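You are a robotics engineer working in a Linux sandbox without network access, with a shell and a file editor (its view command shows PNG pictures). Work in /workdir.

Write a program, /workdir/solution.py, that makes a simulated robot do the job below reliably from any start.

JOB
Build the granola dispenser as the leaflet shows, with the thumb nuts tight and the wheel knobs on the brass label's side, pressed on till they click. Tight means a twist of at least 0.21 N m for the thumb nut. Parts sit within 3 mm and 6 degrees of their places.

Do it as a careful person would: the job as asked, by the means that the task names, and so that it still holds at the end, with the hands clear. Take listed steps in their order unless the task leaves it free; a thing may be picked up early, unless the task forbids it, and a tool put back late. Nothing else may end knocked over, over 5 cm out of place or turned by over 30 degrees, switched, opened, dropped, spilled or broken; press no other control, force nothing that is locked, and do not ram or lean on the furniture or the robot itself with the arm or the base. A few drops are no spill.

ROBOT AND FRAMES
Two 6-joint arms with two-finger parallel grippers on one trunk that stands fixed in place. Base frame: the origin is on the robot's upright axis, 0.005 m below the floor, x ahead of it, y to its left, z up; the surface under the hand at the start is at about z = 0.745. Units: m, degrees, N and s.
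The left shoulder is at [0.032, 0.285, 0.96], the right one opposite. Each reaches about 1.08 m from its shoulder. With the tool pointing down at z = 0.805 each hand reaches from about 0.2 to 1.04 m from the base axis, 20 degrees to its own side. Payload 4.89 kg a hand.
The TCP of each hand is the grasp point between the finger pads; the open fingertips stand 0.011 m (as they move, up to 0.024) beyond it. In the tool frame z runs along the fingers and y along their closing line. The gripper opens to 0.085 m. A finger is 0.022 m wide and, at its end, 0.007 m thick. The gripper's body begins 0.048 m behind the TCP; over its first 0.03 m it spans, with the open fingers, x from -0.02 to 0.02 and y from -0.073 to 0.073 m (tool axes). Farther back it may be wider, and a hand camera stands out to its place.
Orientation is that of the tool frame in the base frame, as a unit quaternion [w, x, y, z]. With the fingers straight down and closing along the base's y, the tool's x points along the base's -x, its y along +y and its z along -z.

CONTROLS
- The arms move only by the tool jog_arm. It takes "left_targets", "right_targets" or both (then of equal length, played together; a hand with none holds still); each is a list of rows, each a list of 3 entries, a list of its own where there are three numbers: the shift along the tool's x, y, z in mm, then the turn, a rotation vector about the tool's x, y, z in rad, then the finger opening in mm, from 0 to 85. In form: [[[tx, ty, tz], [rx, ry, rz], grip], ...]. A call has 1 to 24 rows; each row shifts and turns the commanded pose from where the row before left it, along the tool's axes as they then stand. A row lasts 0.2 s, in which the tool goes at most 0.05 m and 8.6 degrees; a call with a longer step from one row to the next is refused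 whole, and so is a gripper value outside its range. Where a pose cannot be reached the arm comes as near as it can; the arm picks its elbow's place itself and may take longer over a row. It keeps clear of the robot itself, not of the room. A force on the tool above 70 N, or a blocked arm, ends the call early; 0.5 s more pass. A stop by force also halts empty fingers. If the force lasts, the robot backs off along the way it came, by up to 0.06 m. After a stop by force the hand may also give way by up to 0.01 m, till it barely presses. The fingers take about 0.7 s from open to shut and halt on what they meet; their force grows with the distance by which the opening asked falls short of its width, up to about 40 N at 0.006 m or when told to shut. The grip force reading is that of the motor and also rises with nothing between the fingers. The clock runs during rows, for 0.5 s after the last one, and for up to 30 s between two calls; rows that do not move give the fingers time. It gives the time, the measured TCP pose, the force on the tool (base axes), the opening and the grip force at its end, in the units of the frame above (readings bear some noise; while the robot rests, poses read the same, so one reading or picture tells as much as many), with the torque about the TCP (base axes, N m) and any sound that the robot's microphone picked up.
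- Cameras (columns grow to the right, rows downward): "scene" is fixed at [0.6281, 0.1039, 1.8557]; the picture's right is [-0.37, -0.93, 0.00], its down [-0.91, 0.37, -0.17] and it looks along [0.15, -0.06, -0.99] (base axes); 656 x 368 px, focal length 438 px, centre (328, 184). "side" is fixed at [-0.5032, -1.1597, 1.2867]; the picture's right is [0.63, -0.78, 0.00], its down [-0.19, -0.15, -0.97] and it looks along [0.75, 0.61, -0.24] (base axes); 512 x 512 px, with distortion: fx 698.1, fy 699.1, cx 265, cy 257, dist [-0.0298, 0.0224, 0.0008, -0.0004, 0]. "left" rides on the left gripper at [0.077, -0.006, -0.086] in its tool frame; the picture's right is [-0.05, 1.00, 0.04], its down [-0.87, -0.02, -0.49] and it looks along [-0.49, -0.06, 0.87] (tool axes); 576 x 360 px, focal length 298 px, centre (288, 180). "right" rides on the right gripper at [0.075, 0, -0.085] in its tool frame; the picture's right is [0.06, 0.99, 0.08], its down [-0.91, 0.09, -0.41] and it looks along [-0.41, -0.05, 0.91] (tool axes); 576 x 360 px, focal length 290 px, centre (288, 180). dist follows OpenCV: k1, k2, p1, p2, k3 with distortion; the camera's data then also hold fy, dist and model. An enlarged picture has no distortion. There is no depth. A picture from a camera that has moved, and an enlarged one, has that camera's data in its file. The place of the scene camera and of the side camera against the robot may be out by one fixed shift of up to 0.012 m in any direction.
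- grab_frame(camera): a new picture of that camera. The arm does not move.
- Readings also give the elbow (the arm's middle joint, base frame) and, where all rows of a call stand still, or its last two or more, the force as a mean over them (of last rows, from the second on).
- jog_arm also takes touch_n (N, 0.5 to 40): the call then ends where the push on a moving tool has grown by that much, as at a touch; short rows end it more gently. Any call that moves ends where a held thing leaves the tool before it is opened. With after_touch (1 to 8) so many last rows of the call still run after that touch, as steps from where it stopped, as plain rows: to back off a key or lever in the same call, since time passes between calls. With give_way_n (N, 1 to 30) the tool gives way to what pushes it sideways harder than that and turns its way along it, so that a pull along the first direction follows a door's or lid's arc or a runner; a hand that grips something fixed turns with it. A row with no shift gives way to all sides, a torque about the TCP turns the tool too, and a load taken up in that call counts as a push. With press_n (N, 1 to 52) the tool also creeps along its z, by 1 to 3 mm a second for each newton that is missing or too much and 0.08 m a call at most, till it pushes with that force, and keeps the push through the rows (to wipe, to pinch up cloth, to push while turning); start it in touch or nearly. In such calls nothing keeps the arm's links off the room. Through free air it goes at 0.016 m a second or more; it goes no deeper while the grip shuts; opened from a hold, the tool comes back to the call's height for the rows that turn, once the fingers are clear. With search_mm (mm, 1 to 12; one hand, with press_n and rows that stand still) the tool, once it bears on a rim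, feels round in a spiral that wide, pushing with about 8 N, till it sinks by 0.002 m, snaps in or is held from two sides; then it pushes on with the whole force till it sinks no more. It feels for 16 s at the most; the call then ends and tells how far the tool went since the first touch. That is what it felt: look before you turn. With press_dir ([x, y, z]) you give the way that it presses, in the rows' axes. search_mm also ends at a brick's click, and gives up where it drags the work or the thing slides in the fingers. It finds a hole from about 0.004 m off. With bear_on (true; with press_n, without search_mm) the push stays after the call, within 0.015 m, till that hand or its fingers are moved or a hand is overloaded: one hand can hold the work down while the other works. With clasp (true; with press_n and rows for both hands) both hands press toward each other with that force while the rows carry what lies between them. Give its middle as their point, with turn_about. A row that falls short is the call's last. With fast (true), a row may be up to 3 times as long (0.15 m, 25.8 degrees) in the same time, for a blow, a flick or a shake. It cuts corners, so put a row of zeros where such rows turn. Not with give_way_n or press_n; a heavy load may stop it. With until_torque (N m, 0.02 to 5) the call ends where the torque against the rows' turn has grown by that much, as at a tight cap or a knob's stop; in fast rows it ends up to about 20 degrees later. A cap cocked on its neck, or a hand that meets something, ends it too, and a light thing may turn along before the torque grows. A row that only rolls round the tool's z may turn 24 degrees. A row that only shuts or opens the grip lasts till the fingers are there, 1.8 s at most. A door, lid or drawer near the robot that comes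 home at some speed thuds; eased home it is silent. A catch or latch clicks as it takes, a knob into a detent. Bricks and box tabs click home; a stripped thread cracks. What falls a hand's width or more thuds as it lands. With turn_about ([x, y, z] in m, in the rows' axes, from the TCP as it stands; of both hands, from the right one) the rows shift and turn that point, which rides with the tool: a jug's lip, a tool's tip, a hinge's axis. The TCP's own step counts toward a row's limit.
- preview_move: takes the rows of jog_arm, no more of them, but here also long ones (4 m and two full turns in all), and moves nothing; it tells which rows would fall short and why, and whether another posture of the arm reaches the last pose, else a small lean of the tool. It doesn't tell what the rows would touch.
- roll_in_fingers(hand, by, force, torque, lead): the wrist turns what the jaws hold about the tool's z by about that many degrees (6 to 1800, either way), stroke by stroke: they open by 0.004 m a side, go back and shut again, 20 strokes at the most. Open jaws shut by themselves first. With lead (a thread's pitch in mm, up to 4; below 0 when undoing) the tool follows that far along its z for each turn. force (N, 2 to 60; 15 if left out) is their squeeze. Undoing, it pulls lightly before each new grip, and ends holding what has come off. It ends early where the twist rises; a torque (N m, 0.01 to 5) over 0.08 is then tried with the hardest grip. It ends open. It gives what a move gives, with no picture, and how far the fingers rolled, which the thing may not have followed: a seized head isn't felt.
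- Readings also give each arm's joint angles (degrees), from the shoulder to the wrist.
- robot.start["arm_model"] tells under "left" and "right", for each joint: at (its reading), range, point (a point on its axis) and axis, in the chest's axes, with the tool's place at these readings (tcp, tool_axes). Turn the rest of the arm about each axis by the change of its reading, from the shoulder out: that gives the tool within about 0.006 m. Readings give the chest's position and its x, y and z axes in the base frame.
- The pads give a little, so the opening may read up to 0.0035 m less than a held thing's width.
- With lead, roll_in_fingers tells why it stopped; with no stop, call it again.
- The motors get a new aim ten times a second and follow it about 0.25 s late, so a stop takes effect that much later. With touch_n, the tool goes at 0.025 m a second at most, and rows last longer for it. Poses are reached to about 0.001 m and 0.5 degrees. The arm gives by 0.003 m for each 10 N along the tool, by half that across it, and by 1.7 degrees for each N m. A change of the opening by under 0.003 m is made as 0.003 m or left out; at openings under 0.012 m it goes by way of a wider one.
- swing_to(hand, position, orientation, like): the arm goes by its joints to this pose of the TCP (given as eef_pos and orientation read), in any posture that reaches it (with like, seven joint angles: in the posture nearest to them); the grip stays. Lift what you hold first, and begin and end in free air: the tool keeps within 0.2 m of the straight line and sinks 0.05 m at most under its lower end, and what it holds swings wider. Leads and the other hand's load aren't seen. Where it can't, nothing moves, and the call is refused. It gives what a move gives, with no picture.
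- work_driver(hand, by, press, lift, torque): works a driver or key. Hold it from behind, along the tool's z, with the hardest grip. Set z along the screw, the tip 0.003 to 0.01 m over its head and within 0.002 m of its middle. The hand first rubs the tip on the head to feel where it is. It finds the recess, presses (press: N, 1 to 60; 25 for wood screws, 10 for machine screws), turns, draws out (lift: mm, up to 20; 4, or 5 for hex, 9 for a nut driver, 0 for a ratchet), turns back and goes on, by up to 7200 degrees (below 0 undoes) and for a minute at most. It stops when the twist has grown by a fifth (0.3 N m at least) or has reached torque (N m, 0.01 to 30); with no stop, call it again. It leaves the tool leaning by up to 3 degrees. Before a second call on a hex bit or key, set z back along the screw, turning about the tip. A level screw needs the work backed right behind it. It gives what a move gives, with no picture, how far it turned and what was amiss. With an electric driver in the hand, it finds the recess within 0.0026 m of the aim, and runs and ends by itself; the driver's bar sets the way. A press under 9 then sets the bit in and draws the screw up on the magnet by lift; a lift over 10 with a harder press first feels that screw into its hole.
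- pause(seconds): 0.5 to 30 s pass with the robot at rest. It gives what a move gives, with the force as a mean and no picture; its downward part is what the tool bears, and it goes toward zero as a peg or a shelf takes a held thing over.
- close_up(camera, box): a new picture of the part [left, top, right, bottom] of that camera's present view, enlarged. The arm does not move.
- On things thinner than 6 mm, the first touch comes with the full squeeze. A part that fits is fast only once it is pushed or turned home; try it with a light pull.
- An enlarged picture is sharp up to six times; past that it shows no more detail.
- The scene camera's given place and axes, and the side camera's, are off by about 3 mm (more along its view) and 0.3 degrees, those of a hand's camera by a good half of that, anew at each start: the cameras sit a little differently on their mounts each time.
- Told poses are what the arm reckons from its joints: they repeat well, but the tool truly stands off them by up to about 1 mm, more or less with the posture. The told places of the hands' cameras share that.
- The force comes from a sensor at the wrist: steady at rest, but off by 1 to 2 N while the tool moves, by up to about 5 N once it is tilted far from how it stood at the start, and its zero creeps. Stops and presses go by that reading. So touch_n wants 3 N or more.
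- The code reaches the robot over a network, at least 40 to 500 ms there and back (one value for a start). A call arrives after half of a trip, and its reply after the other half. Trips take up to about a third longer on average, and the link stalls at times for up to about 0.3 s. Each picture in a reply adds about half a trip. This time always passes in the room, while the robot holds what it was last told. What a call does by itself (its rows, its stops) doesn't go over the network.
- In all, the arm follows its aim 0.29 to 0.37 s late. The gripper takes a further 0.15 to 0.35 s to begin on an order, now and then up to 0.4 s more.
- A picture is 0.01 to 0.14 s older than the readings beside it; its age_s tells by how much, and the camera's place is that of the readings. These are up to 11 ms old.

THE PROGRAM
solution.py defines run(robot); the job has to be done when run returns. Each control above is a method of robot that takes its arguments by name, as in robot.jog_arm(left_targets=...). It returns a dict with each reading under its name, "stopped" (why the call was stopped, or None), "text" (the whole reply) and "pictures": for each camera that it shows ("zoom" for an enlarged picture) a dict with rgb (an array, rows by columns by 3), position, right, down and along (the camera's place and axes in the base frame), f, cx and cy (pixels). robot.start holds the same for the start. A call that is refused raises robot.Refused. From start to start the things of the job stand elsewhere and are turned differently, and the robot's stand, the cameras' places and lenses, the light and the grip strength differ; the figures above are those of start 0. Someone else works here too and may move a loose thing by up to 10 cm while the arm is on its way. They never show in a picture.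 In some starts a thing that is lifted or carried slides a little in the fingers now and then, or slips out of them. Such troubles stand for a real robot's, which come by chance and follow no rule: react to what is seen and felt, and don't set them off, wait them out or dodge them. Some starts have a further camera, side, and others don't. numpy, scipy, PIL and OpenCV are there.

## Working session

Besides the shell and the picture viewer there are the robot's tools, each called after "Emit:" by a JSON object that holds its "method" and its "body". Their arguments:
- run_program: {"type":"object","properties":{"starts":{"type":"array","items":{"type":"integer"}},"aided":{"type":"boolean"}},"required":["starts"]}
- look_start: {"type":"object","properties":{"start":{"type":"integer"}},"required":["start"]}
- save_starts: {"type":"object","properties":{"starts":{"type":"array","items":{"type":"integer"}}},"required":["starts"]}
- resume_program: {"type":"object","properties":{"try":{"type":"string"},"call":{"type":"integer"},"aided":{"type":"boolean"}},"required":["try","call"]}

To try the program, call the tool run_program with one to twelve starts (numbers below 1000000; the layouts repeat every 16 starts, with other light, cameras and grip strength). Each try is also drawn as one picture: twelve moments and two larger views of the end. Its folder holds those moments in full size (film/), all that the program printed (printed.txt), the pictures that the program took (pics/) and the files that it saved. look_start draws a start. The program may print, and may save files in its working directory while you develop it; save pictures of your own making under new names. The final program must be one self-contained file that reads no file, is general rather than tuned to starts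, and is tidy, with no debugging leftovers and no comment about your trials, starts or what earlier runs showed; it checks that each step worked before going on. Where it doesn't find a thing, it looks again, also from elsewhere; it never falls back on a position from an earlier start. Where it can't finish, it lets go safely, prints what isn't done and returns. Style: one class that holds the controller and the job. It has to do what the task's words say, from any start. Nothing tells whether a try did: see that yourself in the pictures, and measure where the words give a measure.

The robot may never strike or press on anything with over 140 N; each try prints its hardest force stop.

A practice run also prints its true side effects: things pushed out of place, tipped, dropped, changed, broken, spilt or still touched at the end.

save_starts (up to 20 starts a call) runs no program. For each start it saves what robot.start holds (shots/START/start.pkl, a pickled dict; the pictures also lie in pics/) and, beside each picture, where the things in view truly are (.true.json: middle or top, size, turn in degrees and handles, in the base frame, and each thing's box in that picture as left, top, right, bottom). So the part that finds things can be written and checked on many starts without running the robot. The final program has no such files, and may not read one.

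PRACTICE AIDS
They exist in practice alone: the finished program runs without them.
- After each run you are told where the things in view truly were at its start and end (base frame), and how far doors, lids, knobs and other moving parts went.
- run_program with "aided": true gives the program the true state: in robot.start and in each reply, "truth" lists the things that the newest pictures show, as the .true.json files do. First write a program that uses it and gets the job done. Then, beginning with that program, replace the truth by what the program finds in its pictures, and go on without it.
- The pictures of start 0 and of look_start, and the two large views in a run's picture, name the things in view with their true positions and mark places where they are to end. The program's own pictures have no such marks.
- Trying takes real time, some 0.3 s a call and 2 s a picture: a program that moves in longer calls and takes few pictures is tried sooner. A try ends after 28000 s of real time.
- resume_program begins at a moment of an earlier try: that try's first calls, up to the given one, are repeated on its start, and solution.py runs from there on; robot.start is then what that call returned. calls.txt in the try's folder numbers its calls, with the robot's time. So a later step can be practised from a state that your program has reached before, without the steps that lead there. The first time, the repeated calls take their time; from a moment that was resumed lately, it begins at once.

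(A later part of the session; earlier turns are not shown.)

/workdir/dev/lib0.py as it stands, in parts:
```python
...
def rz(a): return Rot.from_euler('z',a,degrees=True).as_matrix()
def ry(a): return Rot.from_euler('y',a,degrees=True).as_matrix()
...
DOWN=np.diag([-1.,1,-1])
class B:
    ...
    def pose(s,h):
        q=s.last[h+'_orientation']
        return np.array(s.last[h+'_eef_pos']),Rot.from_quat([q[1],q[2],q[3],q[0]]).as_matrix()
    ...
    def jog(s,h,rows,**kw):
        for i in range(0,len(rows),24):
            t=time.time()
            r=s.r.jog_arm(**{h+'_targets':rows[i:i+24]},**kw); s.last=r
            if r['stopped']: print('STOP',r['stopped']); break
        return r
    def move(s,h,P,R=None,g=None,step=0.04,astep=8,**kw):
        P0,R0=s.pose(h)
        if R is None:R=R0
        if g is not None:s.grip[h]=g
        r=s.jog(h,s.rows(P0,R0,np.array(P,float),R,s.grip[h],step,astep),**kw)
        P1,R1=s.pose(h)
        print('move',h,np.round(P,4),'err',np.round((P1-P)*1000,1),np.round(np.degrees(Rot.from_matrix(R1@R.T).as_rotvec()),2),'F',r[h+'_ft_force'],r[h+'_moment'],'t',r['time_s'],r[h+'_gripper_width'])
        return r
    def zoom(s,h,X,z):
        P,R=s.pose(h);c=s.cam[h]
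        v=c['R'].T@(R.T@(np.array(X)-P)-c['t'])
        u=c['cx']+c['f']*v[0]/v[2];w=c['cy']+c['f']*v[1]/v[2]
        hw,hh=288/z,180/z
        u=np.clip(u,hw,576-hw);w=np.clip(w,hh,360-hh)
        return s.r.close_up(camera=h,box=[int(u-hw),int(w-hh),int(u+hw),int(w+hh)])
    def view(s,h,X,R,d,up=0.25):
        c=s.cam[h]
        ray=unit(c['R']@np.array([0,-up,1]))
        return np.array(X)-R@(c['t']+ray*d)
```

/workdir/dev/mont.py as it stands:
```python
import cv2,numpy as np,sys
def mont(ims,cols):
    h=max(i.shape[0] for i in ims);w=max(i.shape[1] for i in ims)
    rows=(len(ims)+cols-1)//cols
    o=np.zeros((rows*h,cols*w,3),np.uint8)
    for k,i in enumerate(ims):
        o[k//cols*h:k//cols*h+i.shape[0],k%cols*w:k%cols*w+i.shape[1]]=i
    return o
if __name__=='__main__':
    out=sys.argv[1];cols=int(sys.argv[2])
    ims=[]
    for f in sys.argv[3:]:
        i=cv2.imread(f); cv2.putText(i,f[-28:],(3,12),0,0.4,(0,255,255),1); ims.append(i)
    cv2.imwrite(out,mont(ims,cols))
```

View /workdir/v/a.png

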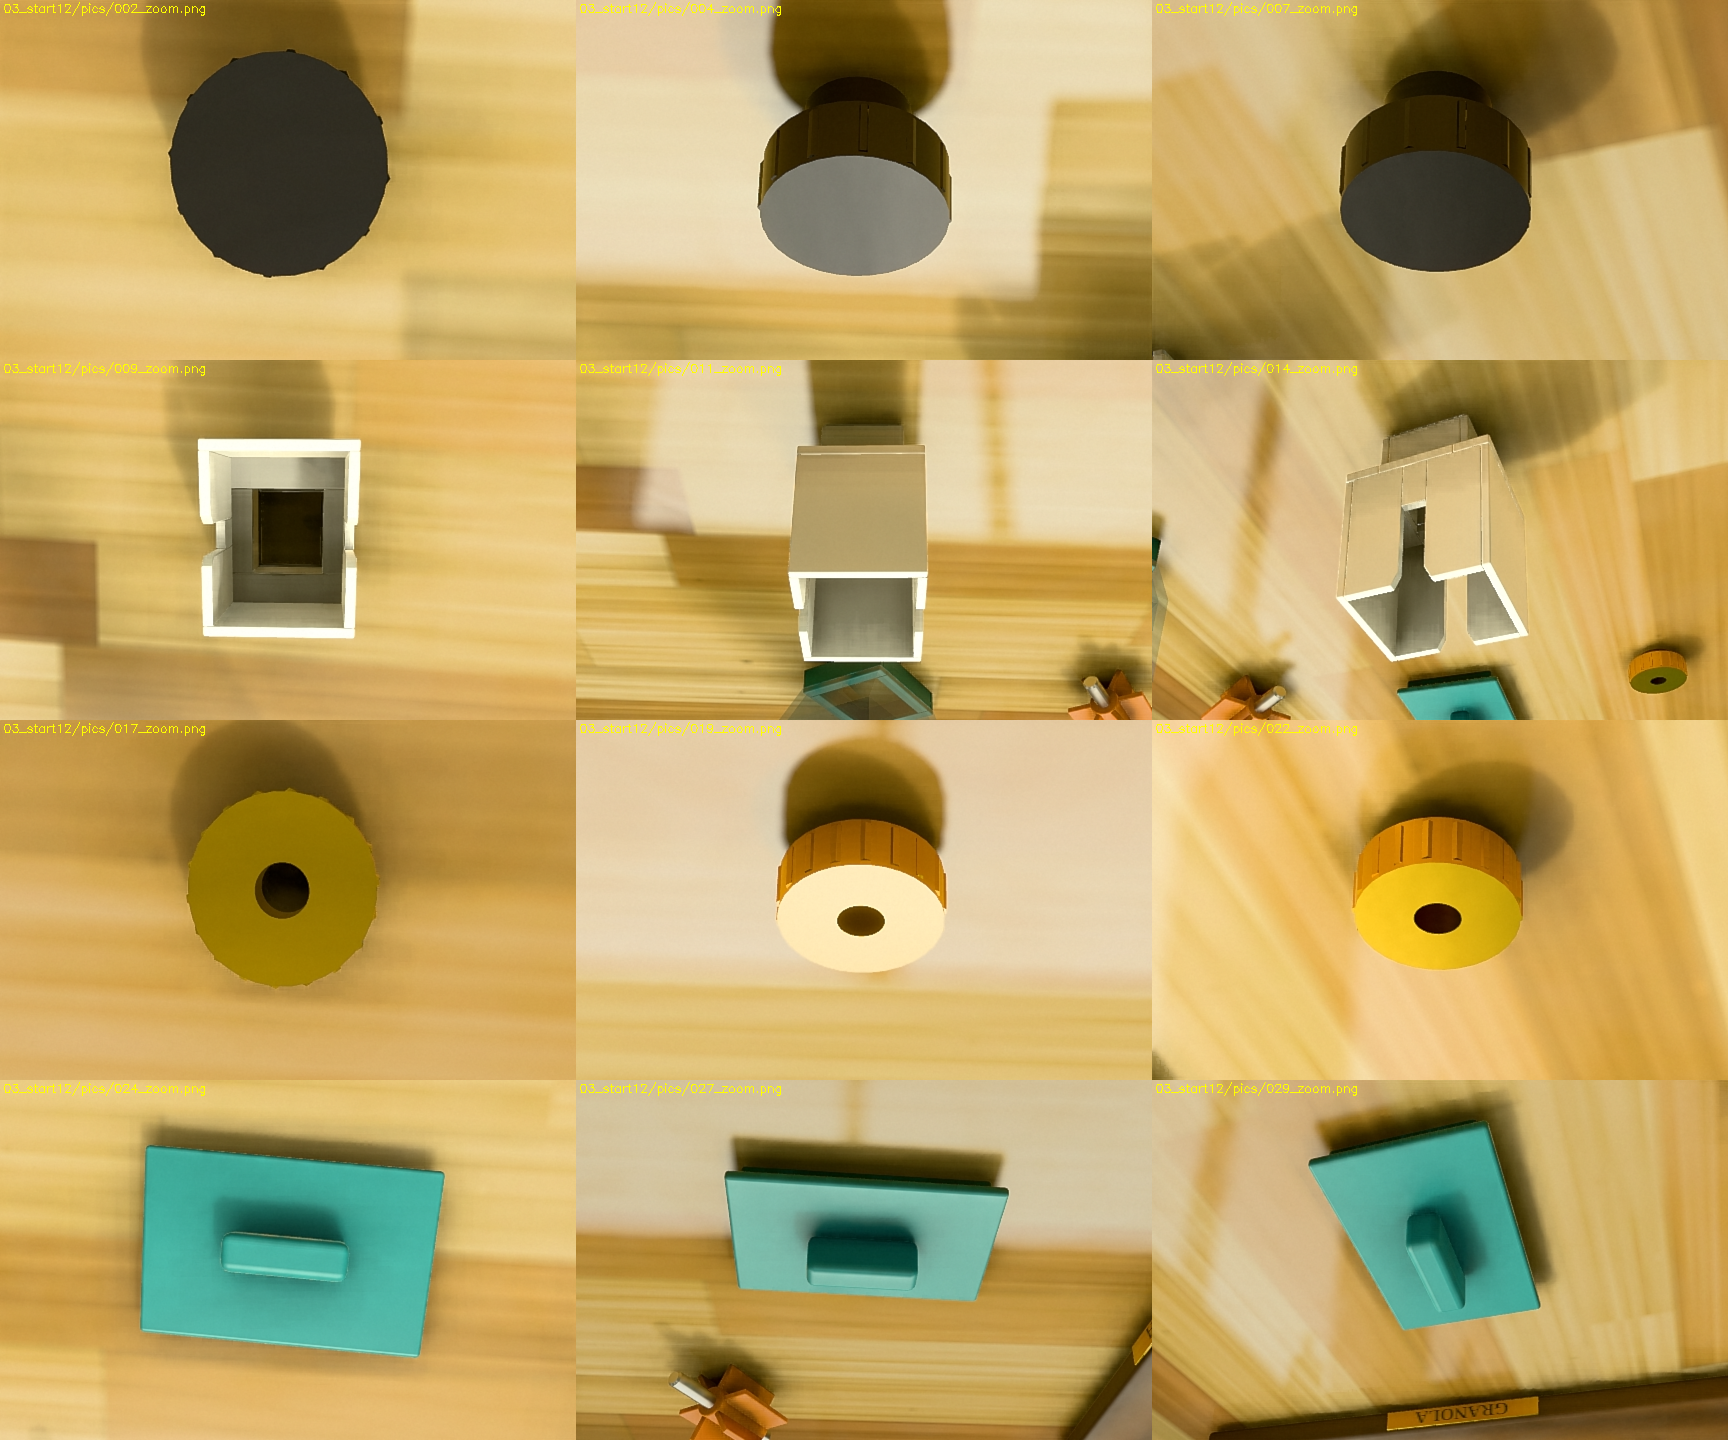

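View /workdir/v/b.png

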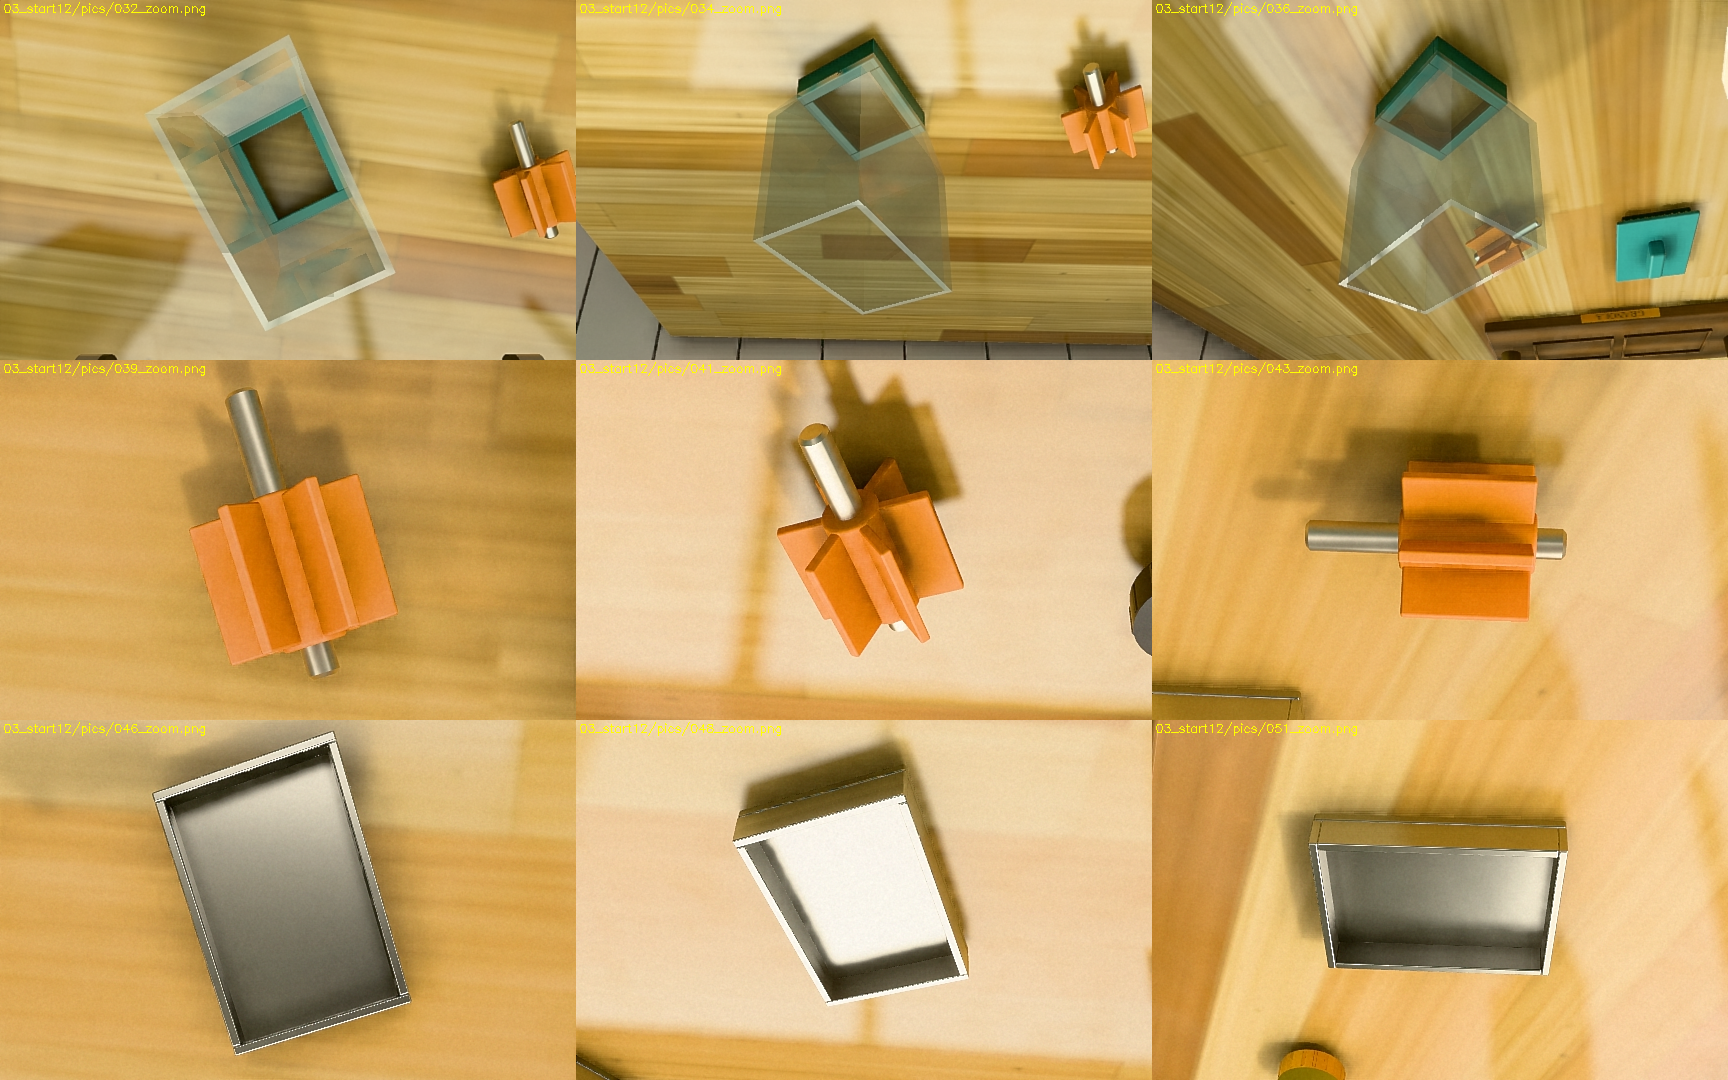

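```bash
cd /workdir; cat > dev/p2.py <<'E'
def run(robot):
    b=B(robot); T=robot.start['truth']
    def find(n,h):
        c=[t for t in T if n in t['name']]
        sh=np.array([0.06,0.42 if h=='left' else -0.42])
        return min(c,key=lambda t:np.linalg.norm(np.array(t['centre'][:2])-sh))
    h='right'
    t=find('base',h);X=np.array(t['centre']);Rb=rz(t['yaw']);z0=t['foot_top_z'][0];X[2]=z0
    tb=find('bridge',h);Xb=np.array(tb['centre']);Rr=rz(tb['yaw'])
    for Xp,yaw,tilt,d,z in [(X+[0,0,0.01],0,-12,0.33,1.2),(X+Rb@[-0.045,0,0.012],0,-12,0.28,2.8),(X+Rb@[-0.115,0,0.085],0,-12,0.22,6),(X+Rb@[-0.115,0,0.085],0,45,0.25,6),
        (X+Rb@[-0.115,0,0.05],0,45,0.28,2.5),(X+Rb@[0,0,0.03],80,40,0.36,2),(X+Rb@[0,-0.04,0.01],80,40,0.34,6),
        (Xb,0,-12,0.30,2),(Xb+Rr@[0.045,0,0],0,-12,0.27,5),(Xb+Rr@[0.115,0,0],0,-12,0.27,5),(Xb+Rr@[0.045,0,0],0,40,0.3,6),(Xb+Rr@[0.115,0,0],0,40,0.3,6)]:
        R=rz(yaw)@ry(-tilt)@DOWN
        P=b.view(h,Xp,R,d)
        P[2]=max(P[2],0.885)
        r=b.move(h,P,R)
        r=b.zoom(h,Xp,z)
E
cat dev/lib0.py dev/p2.py > solution.py; cat > dev/reach.py <<'E'
import json,glob,pickle,numpy as np
def things(s):
    T={}
    for f in glob.glob(f'shots/{s}/pics/*.true.json'):
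        for t in json.load(open(f))['things']:
            T[(t['name'],tuple(t['centre']))]=t
    return list(T.values())
if __name__=='__main__':
  for s in range(16):
    T=things(s);out=[]
    for t in T:
        c=np.array(t['centre'][:2])
        dl=np.linalg.norm(c-[0.06,0.42]);dr=np.linalg.norm(c-[0.06,-0.42])
        if 'base' in t['name']:
            a=np.radians(t['yaw']);u=np.array([np.cos(a),np.sin(a)])*0.12
            print(s,'base',c,t['yaw'],'posts',[(round(np.linalg.norm(c+k*u-[0.06,0.42]).item(),2),round(np.linalg.norm(c+k*u-[0.06,-0.42]).item(),2)) for k in(1,-1)],end=' ')
        elif min(dl,dr)>0.88: out.append((t['name'],round(min(dl,dr).item(),2)))
        if t['tilt'] not in(0,) and 'portion' not in t['name']: out.append(('TILT',t['name']))
    print(out)
E
python3 dev/reach.py
```

```text
0 base [ 0.87  -0.111] 166.0 posts [(0.86, 0.77), (1.08, 0.97)] [('granola chute', 1.04), ('granola hopper', 1.0), ('hopper lid', 0.95)]
1 base [ 0.883 -0.054] -105.0 posts [(0.99, 0.83), (0.93, 0.98)] [('granola chute', 0.9), ('granola hopper', 0.92), ('granola hopper', 1.05)]
2 base [0.904 0.167] 76.0 posts [(0.88, 1.12), (0.89, 0.94)] [('hopper lid', 0.97), ('thumb nut', 0.93)]
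3 base [ 0.941 -0.336] 0.0 posts [(1.25, 1.0), (1.07, 0.77)] [('granola chute', 0.93), ('portion wheel', 0.92), ('granola hopper', 0.92), ('granola hopper', 0.9), ('thumb nut', 0.94)]
4 base [ 0.849 -0.152] -91.0 posts [(1.05, 0.8), (0.91, 0.88)] [('granola chute', 0.97), ('granola hopper', 1.0), ('granola hopper', 0.89)]
5 base [0.84  0.025] -64.0 posts [(0.97, 0.9), (0.78, 0.91)] [('crumb dish', 0.94), ('granola chute', 0.98), ('granola hopper', 0.99)]
6 base [0.924 0.031] 176.0 posts [(0.84, 0.87), (1.06, 1.08)] [('granola hopper', 1.02), ('hopper lid', 0.89)]
7 base [0.817 0.15 ] -79.0 posts [(0.87, 0.9), (0.75, 1.01)] [('crumb dish', 0.92), ('granola chute', 0.97), ('granola hopper', 1.08), ('hopper lid', 0.98)]
8 base [0.834 0.053] -72.0 posts [(0.94, 0.89), (0.78, 0.94)] [('granola chute', 0.92), ('granola hopper', 0.96), ('wheel knob', 0.92)]
9 base [0.956 0.328] -168.0 posts [(0.79, 1.06), (1.02, 1.27)] [('granola chute', 0.89), ('portion wheel', 1.01), ('granola hopper', 0.89), ('hopper lid', 0.92), ('crumb dish', 0.93)]
10 base [0.825 0.025] -100.0 posts [(0.9, 0.81), (0.83, 0.97)] [('granola chute', 0.91), ('portion wheel', 0.91), ('granola chute', 1.03), ('granola hopper', 1.04), ('hopper lid', 1.01)]
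11 base [0.818 0.09 ] -92.0 posts [(0.88, 0.85), (0.79, 0.99)] [('granola chute', 0.92), ('granola chute', 1.04), ('granola hopper', 0.93), ('hopper lid', 0.96)]
12 base [ 0.816 -0.201] -8.0 posts [(1.08, 0.9), (0.88, 0.68)] [('granola chute', 0.89), ('granola hopper', 0.94), ('hopper lid', 1.01)]
13 base [0.907 0.144] 17.0 posts [(0.99, 1.13), (0.8, 0.9)] [('granola chute', 1.06), ('portion wheel', 0.99), ('granola hopper', 0.96), ('hopper lid', 0.91)]
14 base [0.908 0.148] 168.0 posts [(0.77, 0.94), (1.01, 1.11)] [('granola hopper', 1.03)]
15 base [ 0.817 -0.075] -94.0 posts [(0.97, 0.78), (0.85, 0.9)] [('granola hopper', 0.93), ('granola chute', 0.99), ('granola hopper', 0.94)]
```

Emit:
{"method": "run_program", "body": {"starts": [12], "aided": true}}

```text
start 12: the program ran to its end; ended at 21 s after 24 calls; force stops 0; side effects: none; picture: runs/005_start12/film.png
truly, at the start (base frame, m): granola dispenser base middle [0.816, -0.201, 0.78], turned -8.0 degrees; bridge plate middle [0.624, -0.156, 0.735], turned -92.0 degrees; crumb dish middle [0.685, 0.148, 0.738], turned 17.0 degrees; granola chute middle [0.917, 0.182, 0.766], turned 174.0 degrees; portion wheel middle [0.733, 0.276, 0.748], turned -72.0 degrees; granola hopper middle [0.927, 0.059, 0.785], turned -26.0 degrees; hopper lid middle [1.016, -0.085, 0.743], turned 9.0 degrees; crumb dish middle [0.797, -0.007, 0.738], turned 40.0 degrees; granola chute middle [0.706, -0.574, 0.766], turned 179.0 degrees; portion wheel middle [0.87, -0.452, 0.748], turned -62.0 degrees; granola hopper middle [0.87, -0.579, 0.785], turned -151.0 degrees; hopper lid middle [0.769, -0.383, 0.743], turned -96.0 degrees; thumb nut middle [0.657, -0.401, 0.737], turned -86.0 degrees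; wheel knob middle [0.607, -0.633, 0.741], turned 52.0 degrees; thumb nut middle [0.662, 0.034, 0.737], turned -146.0 degrees; wheel knob middle [0.758, 0.362, 0.741], turned 139.0 degrees
truly, at the end (base frame, m): granola dispenser base middle [0.816, -0.201, 0.78], turned -8.0 degrees; bridge plate middle [0.624, -0.156, 0.735], turned -92.0 degrees; crumb dish middle [0.685, 0.148, 0.738], turned 17.0 degrees; granola chute middle [0.917, 0.182, 0.766], turned 174.0 degrees; portion wheel middle [0.733, 0.276, 0.748], turned -72.0 degrees; granola hopper middle [0.927, 0.059, 0.785], turned -26.0 degrees; hopper lid middle [1.016, -0.085, 0.743], turned 9.0 degrees; crumb dish middle [0.797, -0.007, 0.738], turned 40.0 degrees; granola chute middle [0.706, -0.574, 0.766], turned 179.0 degrees; portion wheel middle [0.87, -0.452, 0.748], turned -62.0 degrees; granola hopper middle [0.87, -0.579, 0.785], turned -151.0 degrees; hopper lid middle [0.769, -0.383, 0.743], turned -96.0 degrees; thumb nut middle [0.657, -0.401, 0.737], turned -86.0 degrees; wheel knob middle [0.607, -0.633, 0.741], turned 52.0 degrees; thumb nut middle [0.662, 0.034, 0.737], turned -146.0 degrees; wheel knob middle [0.758, 0.362, 0.741], turned 139.0 degrees
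move right [ 0.8553 -0.1898  0.9699] err [-0.   1.  -0.7] [-0.11 -0.07  0.01] F [0.2, 0.9, 0.7] [-0.08, -0.02, -0.01] t 2.5 0.0853
move right [ 0.8136 -0.186   0.922 ] err [-0.5 -0.5 -0.1] [-0.01 -0.07 -0.11] F [0.1, 1.2, -0.4] [-0.13, 0.01, 0.02] t 3.6 0.0853
move right [ 0.7478 -0.1792  0.9352] err [0.5 0.  0.5] [ 0.34  0.06 -0.04] F [0.2, 1.5, -0.5] [-0.18, 0.03, 0.02] t 4.8 0.0853
move right [ 0.6002 -0.1777  0.9336] err [ 0.1 -0.3  1.1] [-0.04 -0.03  0.11] F [0.1, 0.7, -1.6] [-0.12, -0.22, -0.01] t 7.3 0.0853
move right [ 0.5741 -0.1763  0.9134] err [-0.1  0.1 -0. ] [-0.09 -0.03  0.21] F [0.7, 0.2, -1.0] [-0.06, -0.07, 0.05] t 8.3 0.0853
move right [ 0.772  -0.3776  0.9496] err [-0.2 -1.1 -0.4] [-0.14  0.03 -0.01] F [-0.4, 2.6, 0.0] [-0.25, -0.1, -0.13] t 11.0 0.0853
move right [ 0.7702 -0.4012  0.9182] err [-0.7  0.4 -0.2] [ 0.   -0.08 -0.21] F [-0.4, 2.2, -0.7] [-0.16, -0.12, -0.1] t 12.0 0.0853
move right [ 0.665  -0.1463  0.935 ] err [-0.2  0.2  0.4] [-0.13  0.17 -0.1 ] F [-0.3, 1.3, 0.4] [-0.15, -0.06, -0.01] t 15.2 0.0853
move right [ 0.6652 -0.1927  0.9051] err [ 0.5 -0.4 -0.1] [0.24 0.29 0.09] F [0.2, 1.4, 1.4] [-0.16, 0.0, 0.02] t 16.3 0.0853
move right [ 0.6628 -0.2627  0.9051] err [0.2 0.4 0.6] [-0.1  -0.29  0.13] F [-0.3, 1.5, 0.2] [-0.19, -0.03, 0.01] t 17.5 0.0853
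move right [ 0.4901 -0.1913  0.8905] err [-0.9 -0.4  0.2] [ 0.11 -0.13  0.04] F [0.8, 1.0, -1.4] [-0.15, -0.07, -0.05] t 19.8 0.0853
move right [ 0.4877 -0.2612  0.8905] err [ 0.  -0.3 -0.2] [-0.04  0.12  0.11] F [0.1, 1.1, -0.4] [-0.16, -0.06, -0.07] t 20.9 0.0853
```

```bash
cd /workdir; python3 dev/mont.py v/a.png 3 $(ls runs/005_start12/pics/*zoom.png | head -12)
```

```text
(no output)
```

View /workdir/v/a.png

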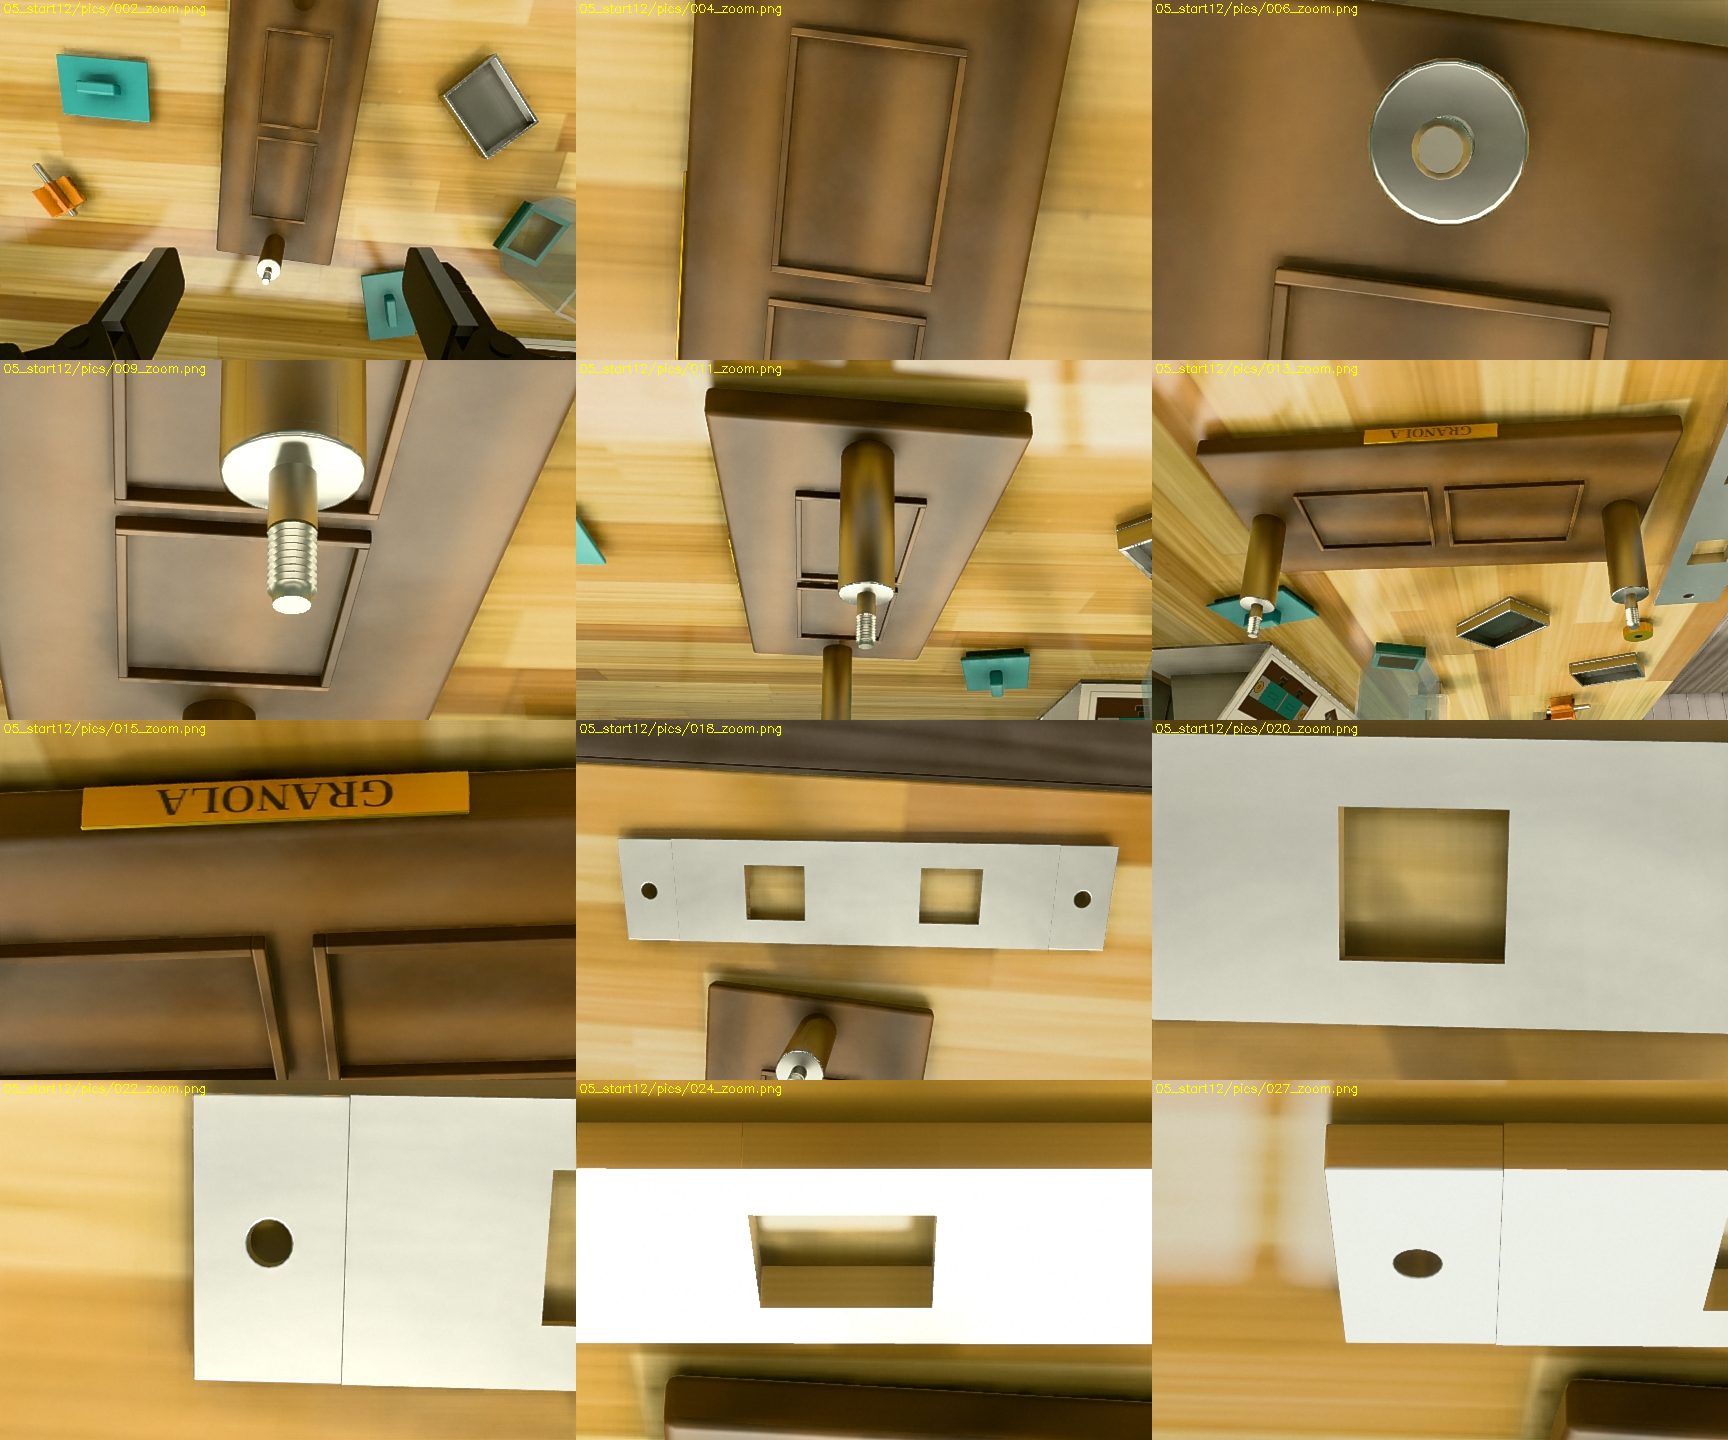

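```bash
cd /workdir; cat > dev/p3.py <<'E'
def run(robot):
    b=B(robot); T=robot.start['truth']
    h='right'
    t=[t for t in T if 'base' in t['name']][0];X=np.array(t['centre']);Rb=rz(t['yaw']);z0=t['foot_top_z'][0];X[2]=z0
    post=X+Rb@[-0.118,0,0.065]
    R=Rb@DOWN
    b.move(h,post+[0,0,0.1],R,g=50)
    P0,R0=b.pose(h)
    def rep(tag):
        P,Rr=b.pose(h);print(tag,np.round(R0.T@(P-P0)*1000,1),np.round(np.degrees(Rot.from_matrix(R0.T@Rr).as_rotvec()),2),b.last['right_joint angles'],b.last['time_s'],b.last['left_eef_pos'])
    for i in range(3):
        b.jog(h,[[[0,0,0],[0,0,0],50]]);rep('zero')
    b.last=robot.pause(seconds=1);rep('pause')
    for d in [0.3]*5+[-0.3]*5:
        b.jog(h,[[[d,d,0],[0,0,0],50]]);rep(d)
    for d in [10,-10,10,-10,-10,10]:
        b.jog(h,[[[d,d,0],[0,0,0],50]]);rep(d)
        b.last=robot.pause(seconds=0.5);rep('  pause')
    b.move(h,post,R,step=0.02)
    b.move(h,post,R)
    b.grip[h]=0
    r=b.jog(h,[[[0,0,0],[0,0,0],0]]);print(r['text'])
    P,_=b.pose(h)
    for k in range(1,8):
        r=b.move(h,P+[0.010*k,0,0],R,step=0.003)
    for k in range(1,4):
        r=b.move(h,P+[0.07,0,0.005*k],R,step=0.003)
    print(robot.pause(seconds=1)['text'])
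    print(robot.grab_frame(camera='side')['truth'][0])
    b.move(h,P+[0.07,0,0],R,step=0.003)
    b.grip[h]=50
    r=b.jog(h,[[[0,0,0],[0,0,0],50]])
    b.move(h,P+[0.07,0,0.1],R)
E
cat dev/lib0.py dev/p3.py > solution.py
```

```text
(no output)
```

Emit:
{"method": "run_program", "body": {"starts": [12], "aided": true}}

```text
start 12: the program ran to its end; ended at 52 s after 45 calls; force stops 0; side effects: none; picture: runs/006_start12/film.png
truly, at the start (base frame, m): granola dispenser base middle [0.816, -0.201, 0.78], turned -8.0 degrees; bridge plate middle [0.624, -0.156, 0.735], turned -92.0 degrees; crumb dish middle [0.685, 0.148, 0.738], turned 17.0 degrees; granola chute middle [0.917, 0.182, 0.766], turned 174.0 degrees; portion wheel middle [0.733, 0.276, 0.748], turned -72.0 degrees; granola hopper middle [0.927, 0.059, 0.785], turned -26.0 degrees; hopper lid middle [1.016, -0.085, 0.743], turned 9.0 degrees; crumb dish middle [0.797, -0.007, 0.738], turned 40.0 degrees; granola chute middle [0.706, -0.574, 0.766], turned 179.0 degrees; portion wheel middle [0.87, -0.452, 0.748], turned -62.0 degrees; granola hopper middle [0.87, -0.579, 0.785], turned -151.0 degrees; hopper lid middle [0.769, -0.383, 0.743], turned -96.0 degrees; thumb nut middle [0.657, -0.401, 0.737], turned -86.0 degrees; wheel knob middle [0.607, -0.633, 0.741], turned 52.0 degrees; thumb nut middle [0.662, 0.034, 0.737], turned -146.0 degrees; wheel knob middle [0.758, 0.362, 0.741], turned 139.0 degrees
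truly, at the end (base frame, m): granola dispenser base middle [0.882, -0.203, 0.78], turned -10.0 degrees; bridge plate middle [0.633, -0.207, 0.735], turned -93.0 degrees; crumb dish middle [0.685, 0.148, 0.738], turned 17.0 degrees; granola chute middle [0.917, 0.182, 0.766], turned 174.0 degrees; portion wheel middle [0.733, 0.276, 0.748], turned -72.0 degrees; granola hopper middle [0.927, 0.059, 0.785], turned -26.0 degrees; hopper lid middle [1.016, -0.085, 0.743], turned 9.0 degrees; crumb dish middle [0.797, -0.007, 0.738], turned 40.0 degrees; granola chute middle [0.706, -0.574, 0.766], turned 179.0 degrees; portion wheel middle [0.87, -0.452, 0.748], turned -62.0 degrees; granola hopper middle [0.87, -0.579, 0.785], turned -151.0 degrees; hopper lid middle [0.769, -0.383, 0.743], turned -96.0 degrees; thumb nut middle [0.657, -0.401, 0.737], turned -86.0 degrees; wheel knob middle [0.607, -0.633, 0.741], turned 52.0 degrees; thumb nut middle [0.662, 0.034, 0.737], turned -146.0 degrees; wheel knob middle [0.758, 0.362, 0.741], turned 139.0 degrees
 [-3.3 -1.3  0. ] [ 0.03  0.46 -0.15] F [-7.5, 1.3, 0.2] [-0.08, 0.09, 0.01] t 33.4 0.0225
move right [ 0.7192 -0.1838  0.7943] err [-0.1 -0.3 -0.5] [-0.13 -0.22  0.09] F [-7.3, 1.8, -0.4] [-0.21, 0.13, -0.03] t 35.0 0.0225
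move right [ 0.7292 -0.1838  0.7943] err [ 0.7 -0.2 -0.7] [-0.1   0.24  0.09] F [-5.9, 2.9, 0.4] [-0.36, 0.25, 0.07] t 36.5 0.0225
move right [ 0.7392 -0.1838  0.7943] err [ 0.6  0.5 -0.8] [-0.01 -0.11 -0.02] F [-5.7, 2.7, 0.0] [-0.41, 0.01, -0.04] t 38.0 0.0225
move right [ 0.7492 -0.1838  0.7943] err [-0.6 -0.1 -0.4] [-0.01 -0.11 -0.02] F [-5.3, 1.8, 0.1] [-0.35, 0.11, -0.1] t 39.4 0.0225
move right [ 0.7592 -0.1838  0.7943] err [ 0.2 -0.5 -0.3] [-0.01 -0.11 -0.02] F [-5.7, 1.4, -1.1] [0.04, -0.09, 0.08] t 40.9 0.0225
move right [ 0.7692 -0.1838  0.7943] err [-0.1  0.2 -0.7] [-0.01 -0.11 -0.14] F [-5.3, 1.7, -1.0] [-0.04, -0.04, -0.06] t 42.4 0.0225
move right [ 0.7692 -0.1838  0.7993] err [1.5 0.2 2.2] [ 0.12  0.11 -0.02] F [-2.4, 1.3, -7.2] [-0.3, -0.05, -0.08] t 43.4 0.0225
move right [ 0.7692 -0.1838  0.8043] err [ 2.   0.1 -0.1] [ 0.11 -0.12 -0.02] F [3.6, 1.1, -8.5] [-0.28, -0.08, -0.01] t 44.5 0.0225
move right [ 0.7692 -0.1838  0.8093] err [-0.3 -0.3 -0.1] [ 0.11 -0.12  0.2 ] F [3.6, 1.2, -8.6] [-0.2, -0.03, 0.06] t 45.5 0.0225
time_s: 47.1
left_eef_pos: [0.5891, 0.174, 0.9752]
left_orientation: [0.001, 0.001, 1.0, 0.0]
left_ft_force: [-0.1, 0.3, 0.1]
left_mean force: [-0.12, 0.2, 0.23]
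left_moment: [-0.03, -0.03, 0.0]
left_gripper_width: 0.0853
left_grasp_force: 0.0
left_joint angles: [11.7, 14.6, 0.0, 98.6, 113.2, 90.0, 11.6]
left_elbow: [0.1629, 0.3919, 1.371]
right_eef_pos: [0.7688, -0.1841, 0.8093]
right_orientation: [0.001, 0.068, 0.998, 0.0]
right_ft_force: [3.1, 1.1, -8.2]
right_mean force: [2.91, 1.16, -8.28]
right_moment: [-0.27, 0.01, -0.02]
right_gripper_width: 0.0225
right_grasp_force: 42.5
right_joint angles: [8.1, 45.3, 0.0, 76.8, 122.2, 90.0, 15.9]
right_elbow: [0.358, -0.3709, 1.2591]
chest position: [0.0003, -0.0003, 0.9601]
chest axes: [[1.0, 0.0, -0.0003], [0.0, 1.0, 0.0001], [0.0003, -0.0001, 1.0]]
{'name': 'granola dispenser base', 'centre': [0.885, -0.204, 0.788], 'size': [0.275, 0.132, 0.1], 'yaw': -10.0, 'tilt': 4, 'foot_top_z': [0.73, 0.847]}
move right [ 0.7692 -0.1838  0.7943] err [-2.5  1.4 -0.4] [ 0.11 -0.01  0.2 ] F [-4.1, 2.7, -6.1] [-0.3, -0.09, -0.08] t 48.9 0.0225
move right [ 0.7692 -0.1838  0.8943] err [ 1.6 -0.9  3. ] [-0.46  0.03 -0.26] F [0.6, 1.6, -0.2] [-0.19, 0.06, -0.05] t 52.4 0.05
```

```bash
cd /workdir; head -32 runs/006_start12/printed.txt | cut -c1-150
```

```text
move right [ 0.6991 -0.1846  0.895 ] err [-0.  -0.5 -0.1] [0.13 0.22 0.32] F [0.2, 1.5, 0.0] [-0.22, 0.01, -0.01] t 2.9 0.0505
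zero [ 0.6  1.6 -0.1] [0. 0. 0.] [8.9, 31.6, 0.0, 86.5, 117.9, 89.8, 16.6] 4.6 [0.5889, 0.174, 0.9754]
zero [ 0.6  1.5 -0.1] [0. 0. 0.] [8.9, 31.6, 0.0, 86.5, 117.9, 89.8, 16.6] 5.5 [0.5889, 0.1741, 0.9754]
zero [ 0.6  1.5 -0.1] [0. 0. 0.] [8.9, 31.6, 0.0, 86.5, 117.9, 89.8, 16.6] 6.3 [0.5889, 0.1741, 0.9754]
pause [ 0.6  1.5 -0.1] [0. 0. 0.] [8.9, 31.6, 0.0, 86.5, 117.9, 89.8, 16.6] 7.9 [0.5889, 0.174, 0.9754]
0.3 [ 0.6  1.5 -0.1] [0. 0. 0.] [8.9, 31.6, 0.0, 86.5, 117.9, 89.8, 16.6] 8.8 [0.5889, 0.1741, 0.9754]
0.3 [ 0.6  1.5 -0.1] [0. 0. 0.] [8.9, 31.6, 0.0, 86.5, 117.9, 89.8, 16.6] 9.6 [0.5889, 0.174, 0.9754]
0.3 [ 1.4  1.6 -0.2] [0. 0. 0.] [9.0, 31.5, 0.0, 86.6, 118.0, 89.8, 16.7] 10.5 [0.5889, 0.174, 0.9754]
0.3 [ 1.4  1.6 -0.1] [0. 0. 0.] [8.9, 31.5, 0.0, 86.6, 118.0, 89.8, 16.7] 11.4 [0.5889, 0.174, 0.9754]
0.3 [ 1.1  2.8 -0.2] [0. 0. 0.] [9.0, 31.6, 0.0, 86.5, 117.9, 89.8, 16.7] 12.2 [0.5889, 0.1741, 0.9754]
-0.3 [ 1.1  2.7 -0.3] [0. 0. 0.] [9.0, 31.6, 0.0, 86.5, 117.9, 89.8, 16.7] 13.1 [0.5889, 0.1741, 0.9754]
-0.3 [ 1.6  1.8 -0.2] [0. 0. 0.] [8.9, 31.5, 0.0, 86.6, 118.0, 89.8, 16.7] 14.0 [0.5889, 0.1741, 0.9754]
-0.3 [ 0.7  1.2 -0.2] [0. 0. 0.] [8.9, 31.6, 0.0, 86.5, 117.9, 89.8, 16.6] 14.8 [0.5889, 0.174, 0.9754]
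-0.3 [ 0.7  1.3 -0.3] [0. 0. 0.] [8.9, 31.6, 0.0, 86.5, 117.9, 89.8, 16.6] 15.7 [0.5889, 0.174, 0.9754]
-0.3 [ 0.7  1.3 -0.3] [0. 0. 0.] [8.9, 31.6, 0.0, 86.5, 117.9, 89.8, 16.6] 16.6 [0.5889, 0.174, 0.9754]
10 [10.2 11.   0.4] [0. 0. 0.] [9.9, 31.1, 0.0, 87.3, 118.2, 89.9, 17.7] 17.4 [0.5889, 0.174, 0.9754]
  pause [10.1 11.2  0.3] [0. 0. 0.] [9.9, 31.1, 0.0, 87.3, 118.2, 89.8, 17.7] 18.5 [0.5889, 0.174, 0.9754]
-10 [ 0.6  1.  -0.6] [0. 0. 0.] [8.8, 31.5, 0.0, 86.5, 117.9, 89.8, 16.6] 19.3 [0.5888, 0.1741, 0.9754]
  pause [ 0.4  0.9 -0.4] [0. 0. 0.] [8.8, 31.6, 0.0, 86.5, 117.9, 89.8, 16.6] 20.4 [0.5889, 0.174, 0.9754]
10 [ 9.7 11.2 -0. ] [0. 0. 0.] [9.9, 31.2, 0.0, 87.2, 118.2, 89.9, 17.7] 21.3 [0.5889, 0.174, 0.9754]
  pause [ 9.6 11.2 -0.1] [0. 0. 0.] [9.9, 31.2, 0.0, 87.2, 118.2, 89.8, 17.7] 22.3 [0.5889, 0.174, 0.9754]
-10 [ 0.1  0.9 -0.7] [0. 0. 0.] [8.8, 31.6, 0.0, 86.5, 117.8, 89.8, 16.6] 23.2 [0.5888, 0.1741, 0.9754]
  pause [ 0.1  1.  -0.6] [0. 0. 0.] [8.9, 31.6, 0.0, 86.5, 117.9, 89.8, 16.6] 24.3 [0.5888, 0.1741, 0.9754]
-10 [-9.4 -8.8  0.4] [0. 0. 0.] [7.8, 32.1, 0.0, 85.6, 117.5, 89.8, 15.5] 25.1 [0.5889, 0.1741, 0.9754]
  pause [-9.5 -9.2  0. ] [0. 0. 0.] [7.8, 32.1, 0.0, 85.7, 117.6, 89.8, 15.5] 26.2 [0.5889, 0.174, 0.9754]
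10 [-0.   1.2 -0.1] [0. 0. 0.] [8.9, 31.6, 0.0, 86.5, 117.9, 89.9, 16.6] 27.1 [0.5889, 0.174, 0.9754]
  pause [0.  1.1 0.1] [0. 0. 0.] [8.8, 31.7, 0.0, 86.4, 117.9, 89.8, 16.6] 28.1 [0.5889, 0.174, 0.9754]
move right [ 0.6991 -0.1846  0.795 ] err [0.5 0.1 0.2] [-0.13 -0.22 -0.14] F [0.1, 1.4, 0.0] [-0.17, 0.0, 0.0] t 29.8 0.0505
move right [ 0.6991 -0.1846  0.795 ] err [-0.2  0.3  0.3] [-0.13 -0.22 -0.14] F [-0.4, 1.4, 0.4] [-0.17, -0.08, 0.0] t 30.6 0.0505
time_s: 31.9
left_eef_pos: [0.5889, 0.1741, 0.9754]
left_orientation: [0.001, 0.001, 1.0, 0.0]
```

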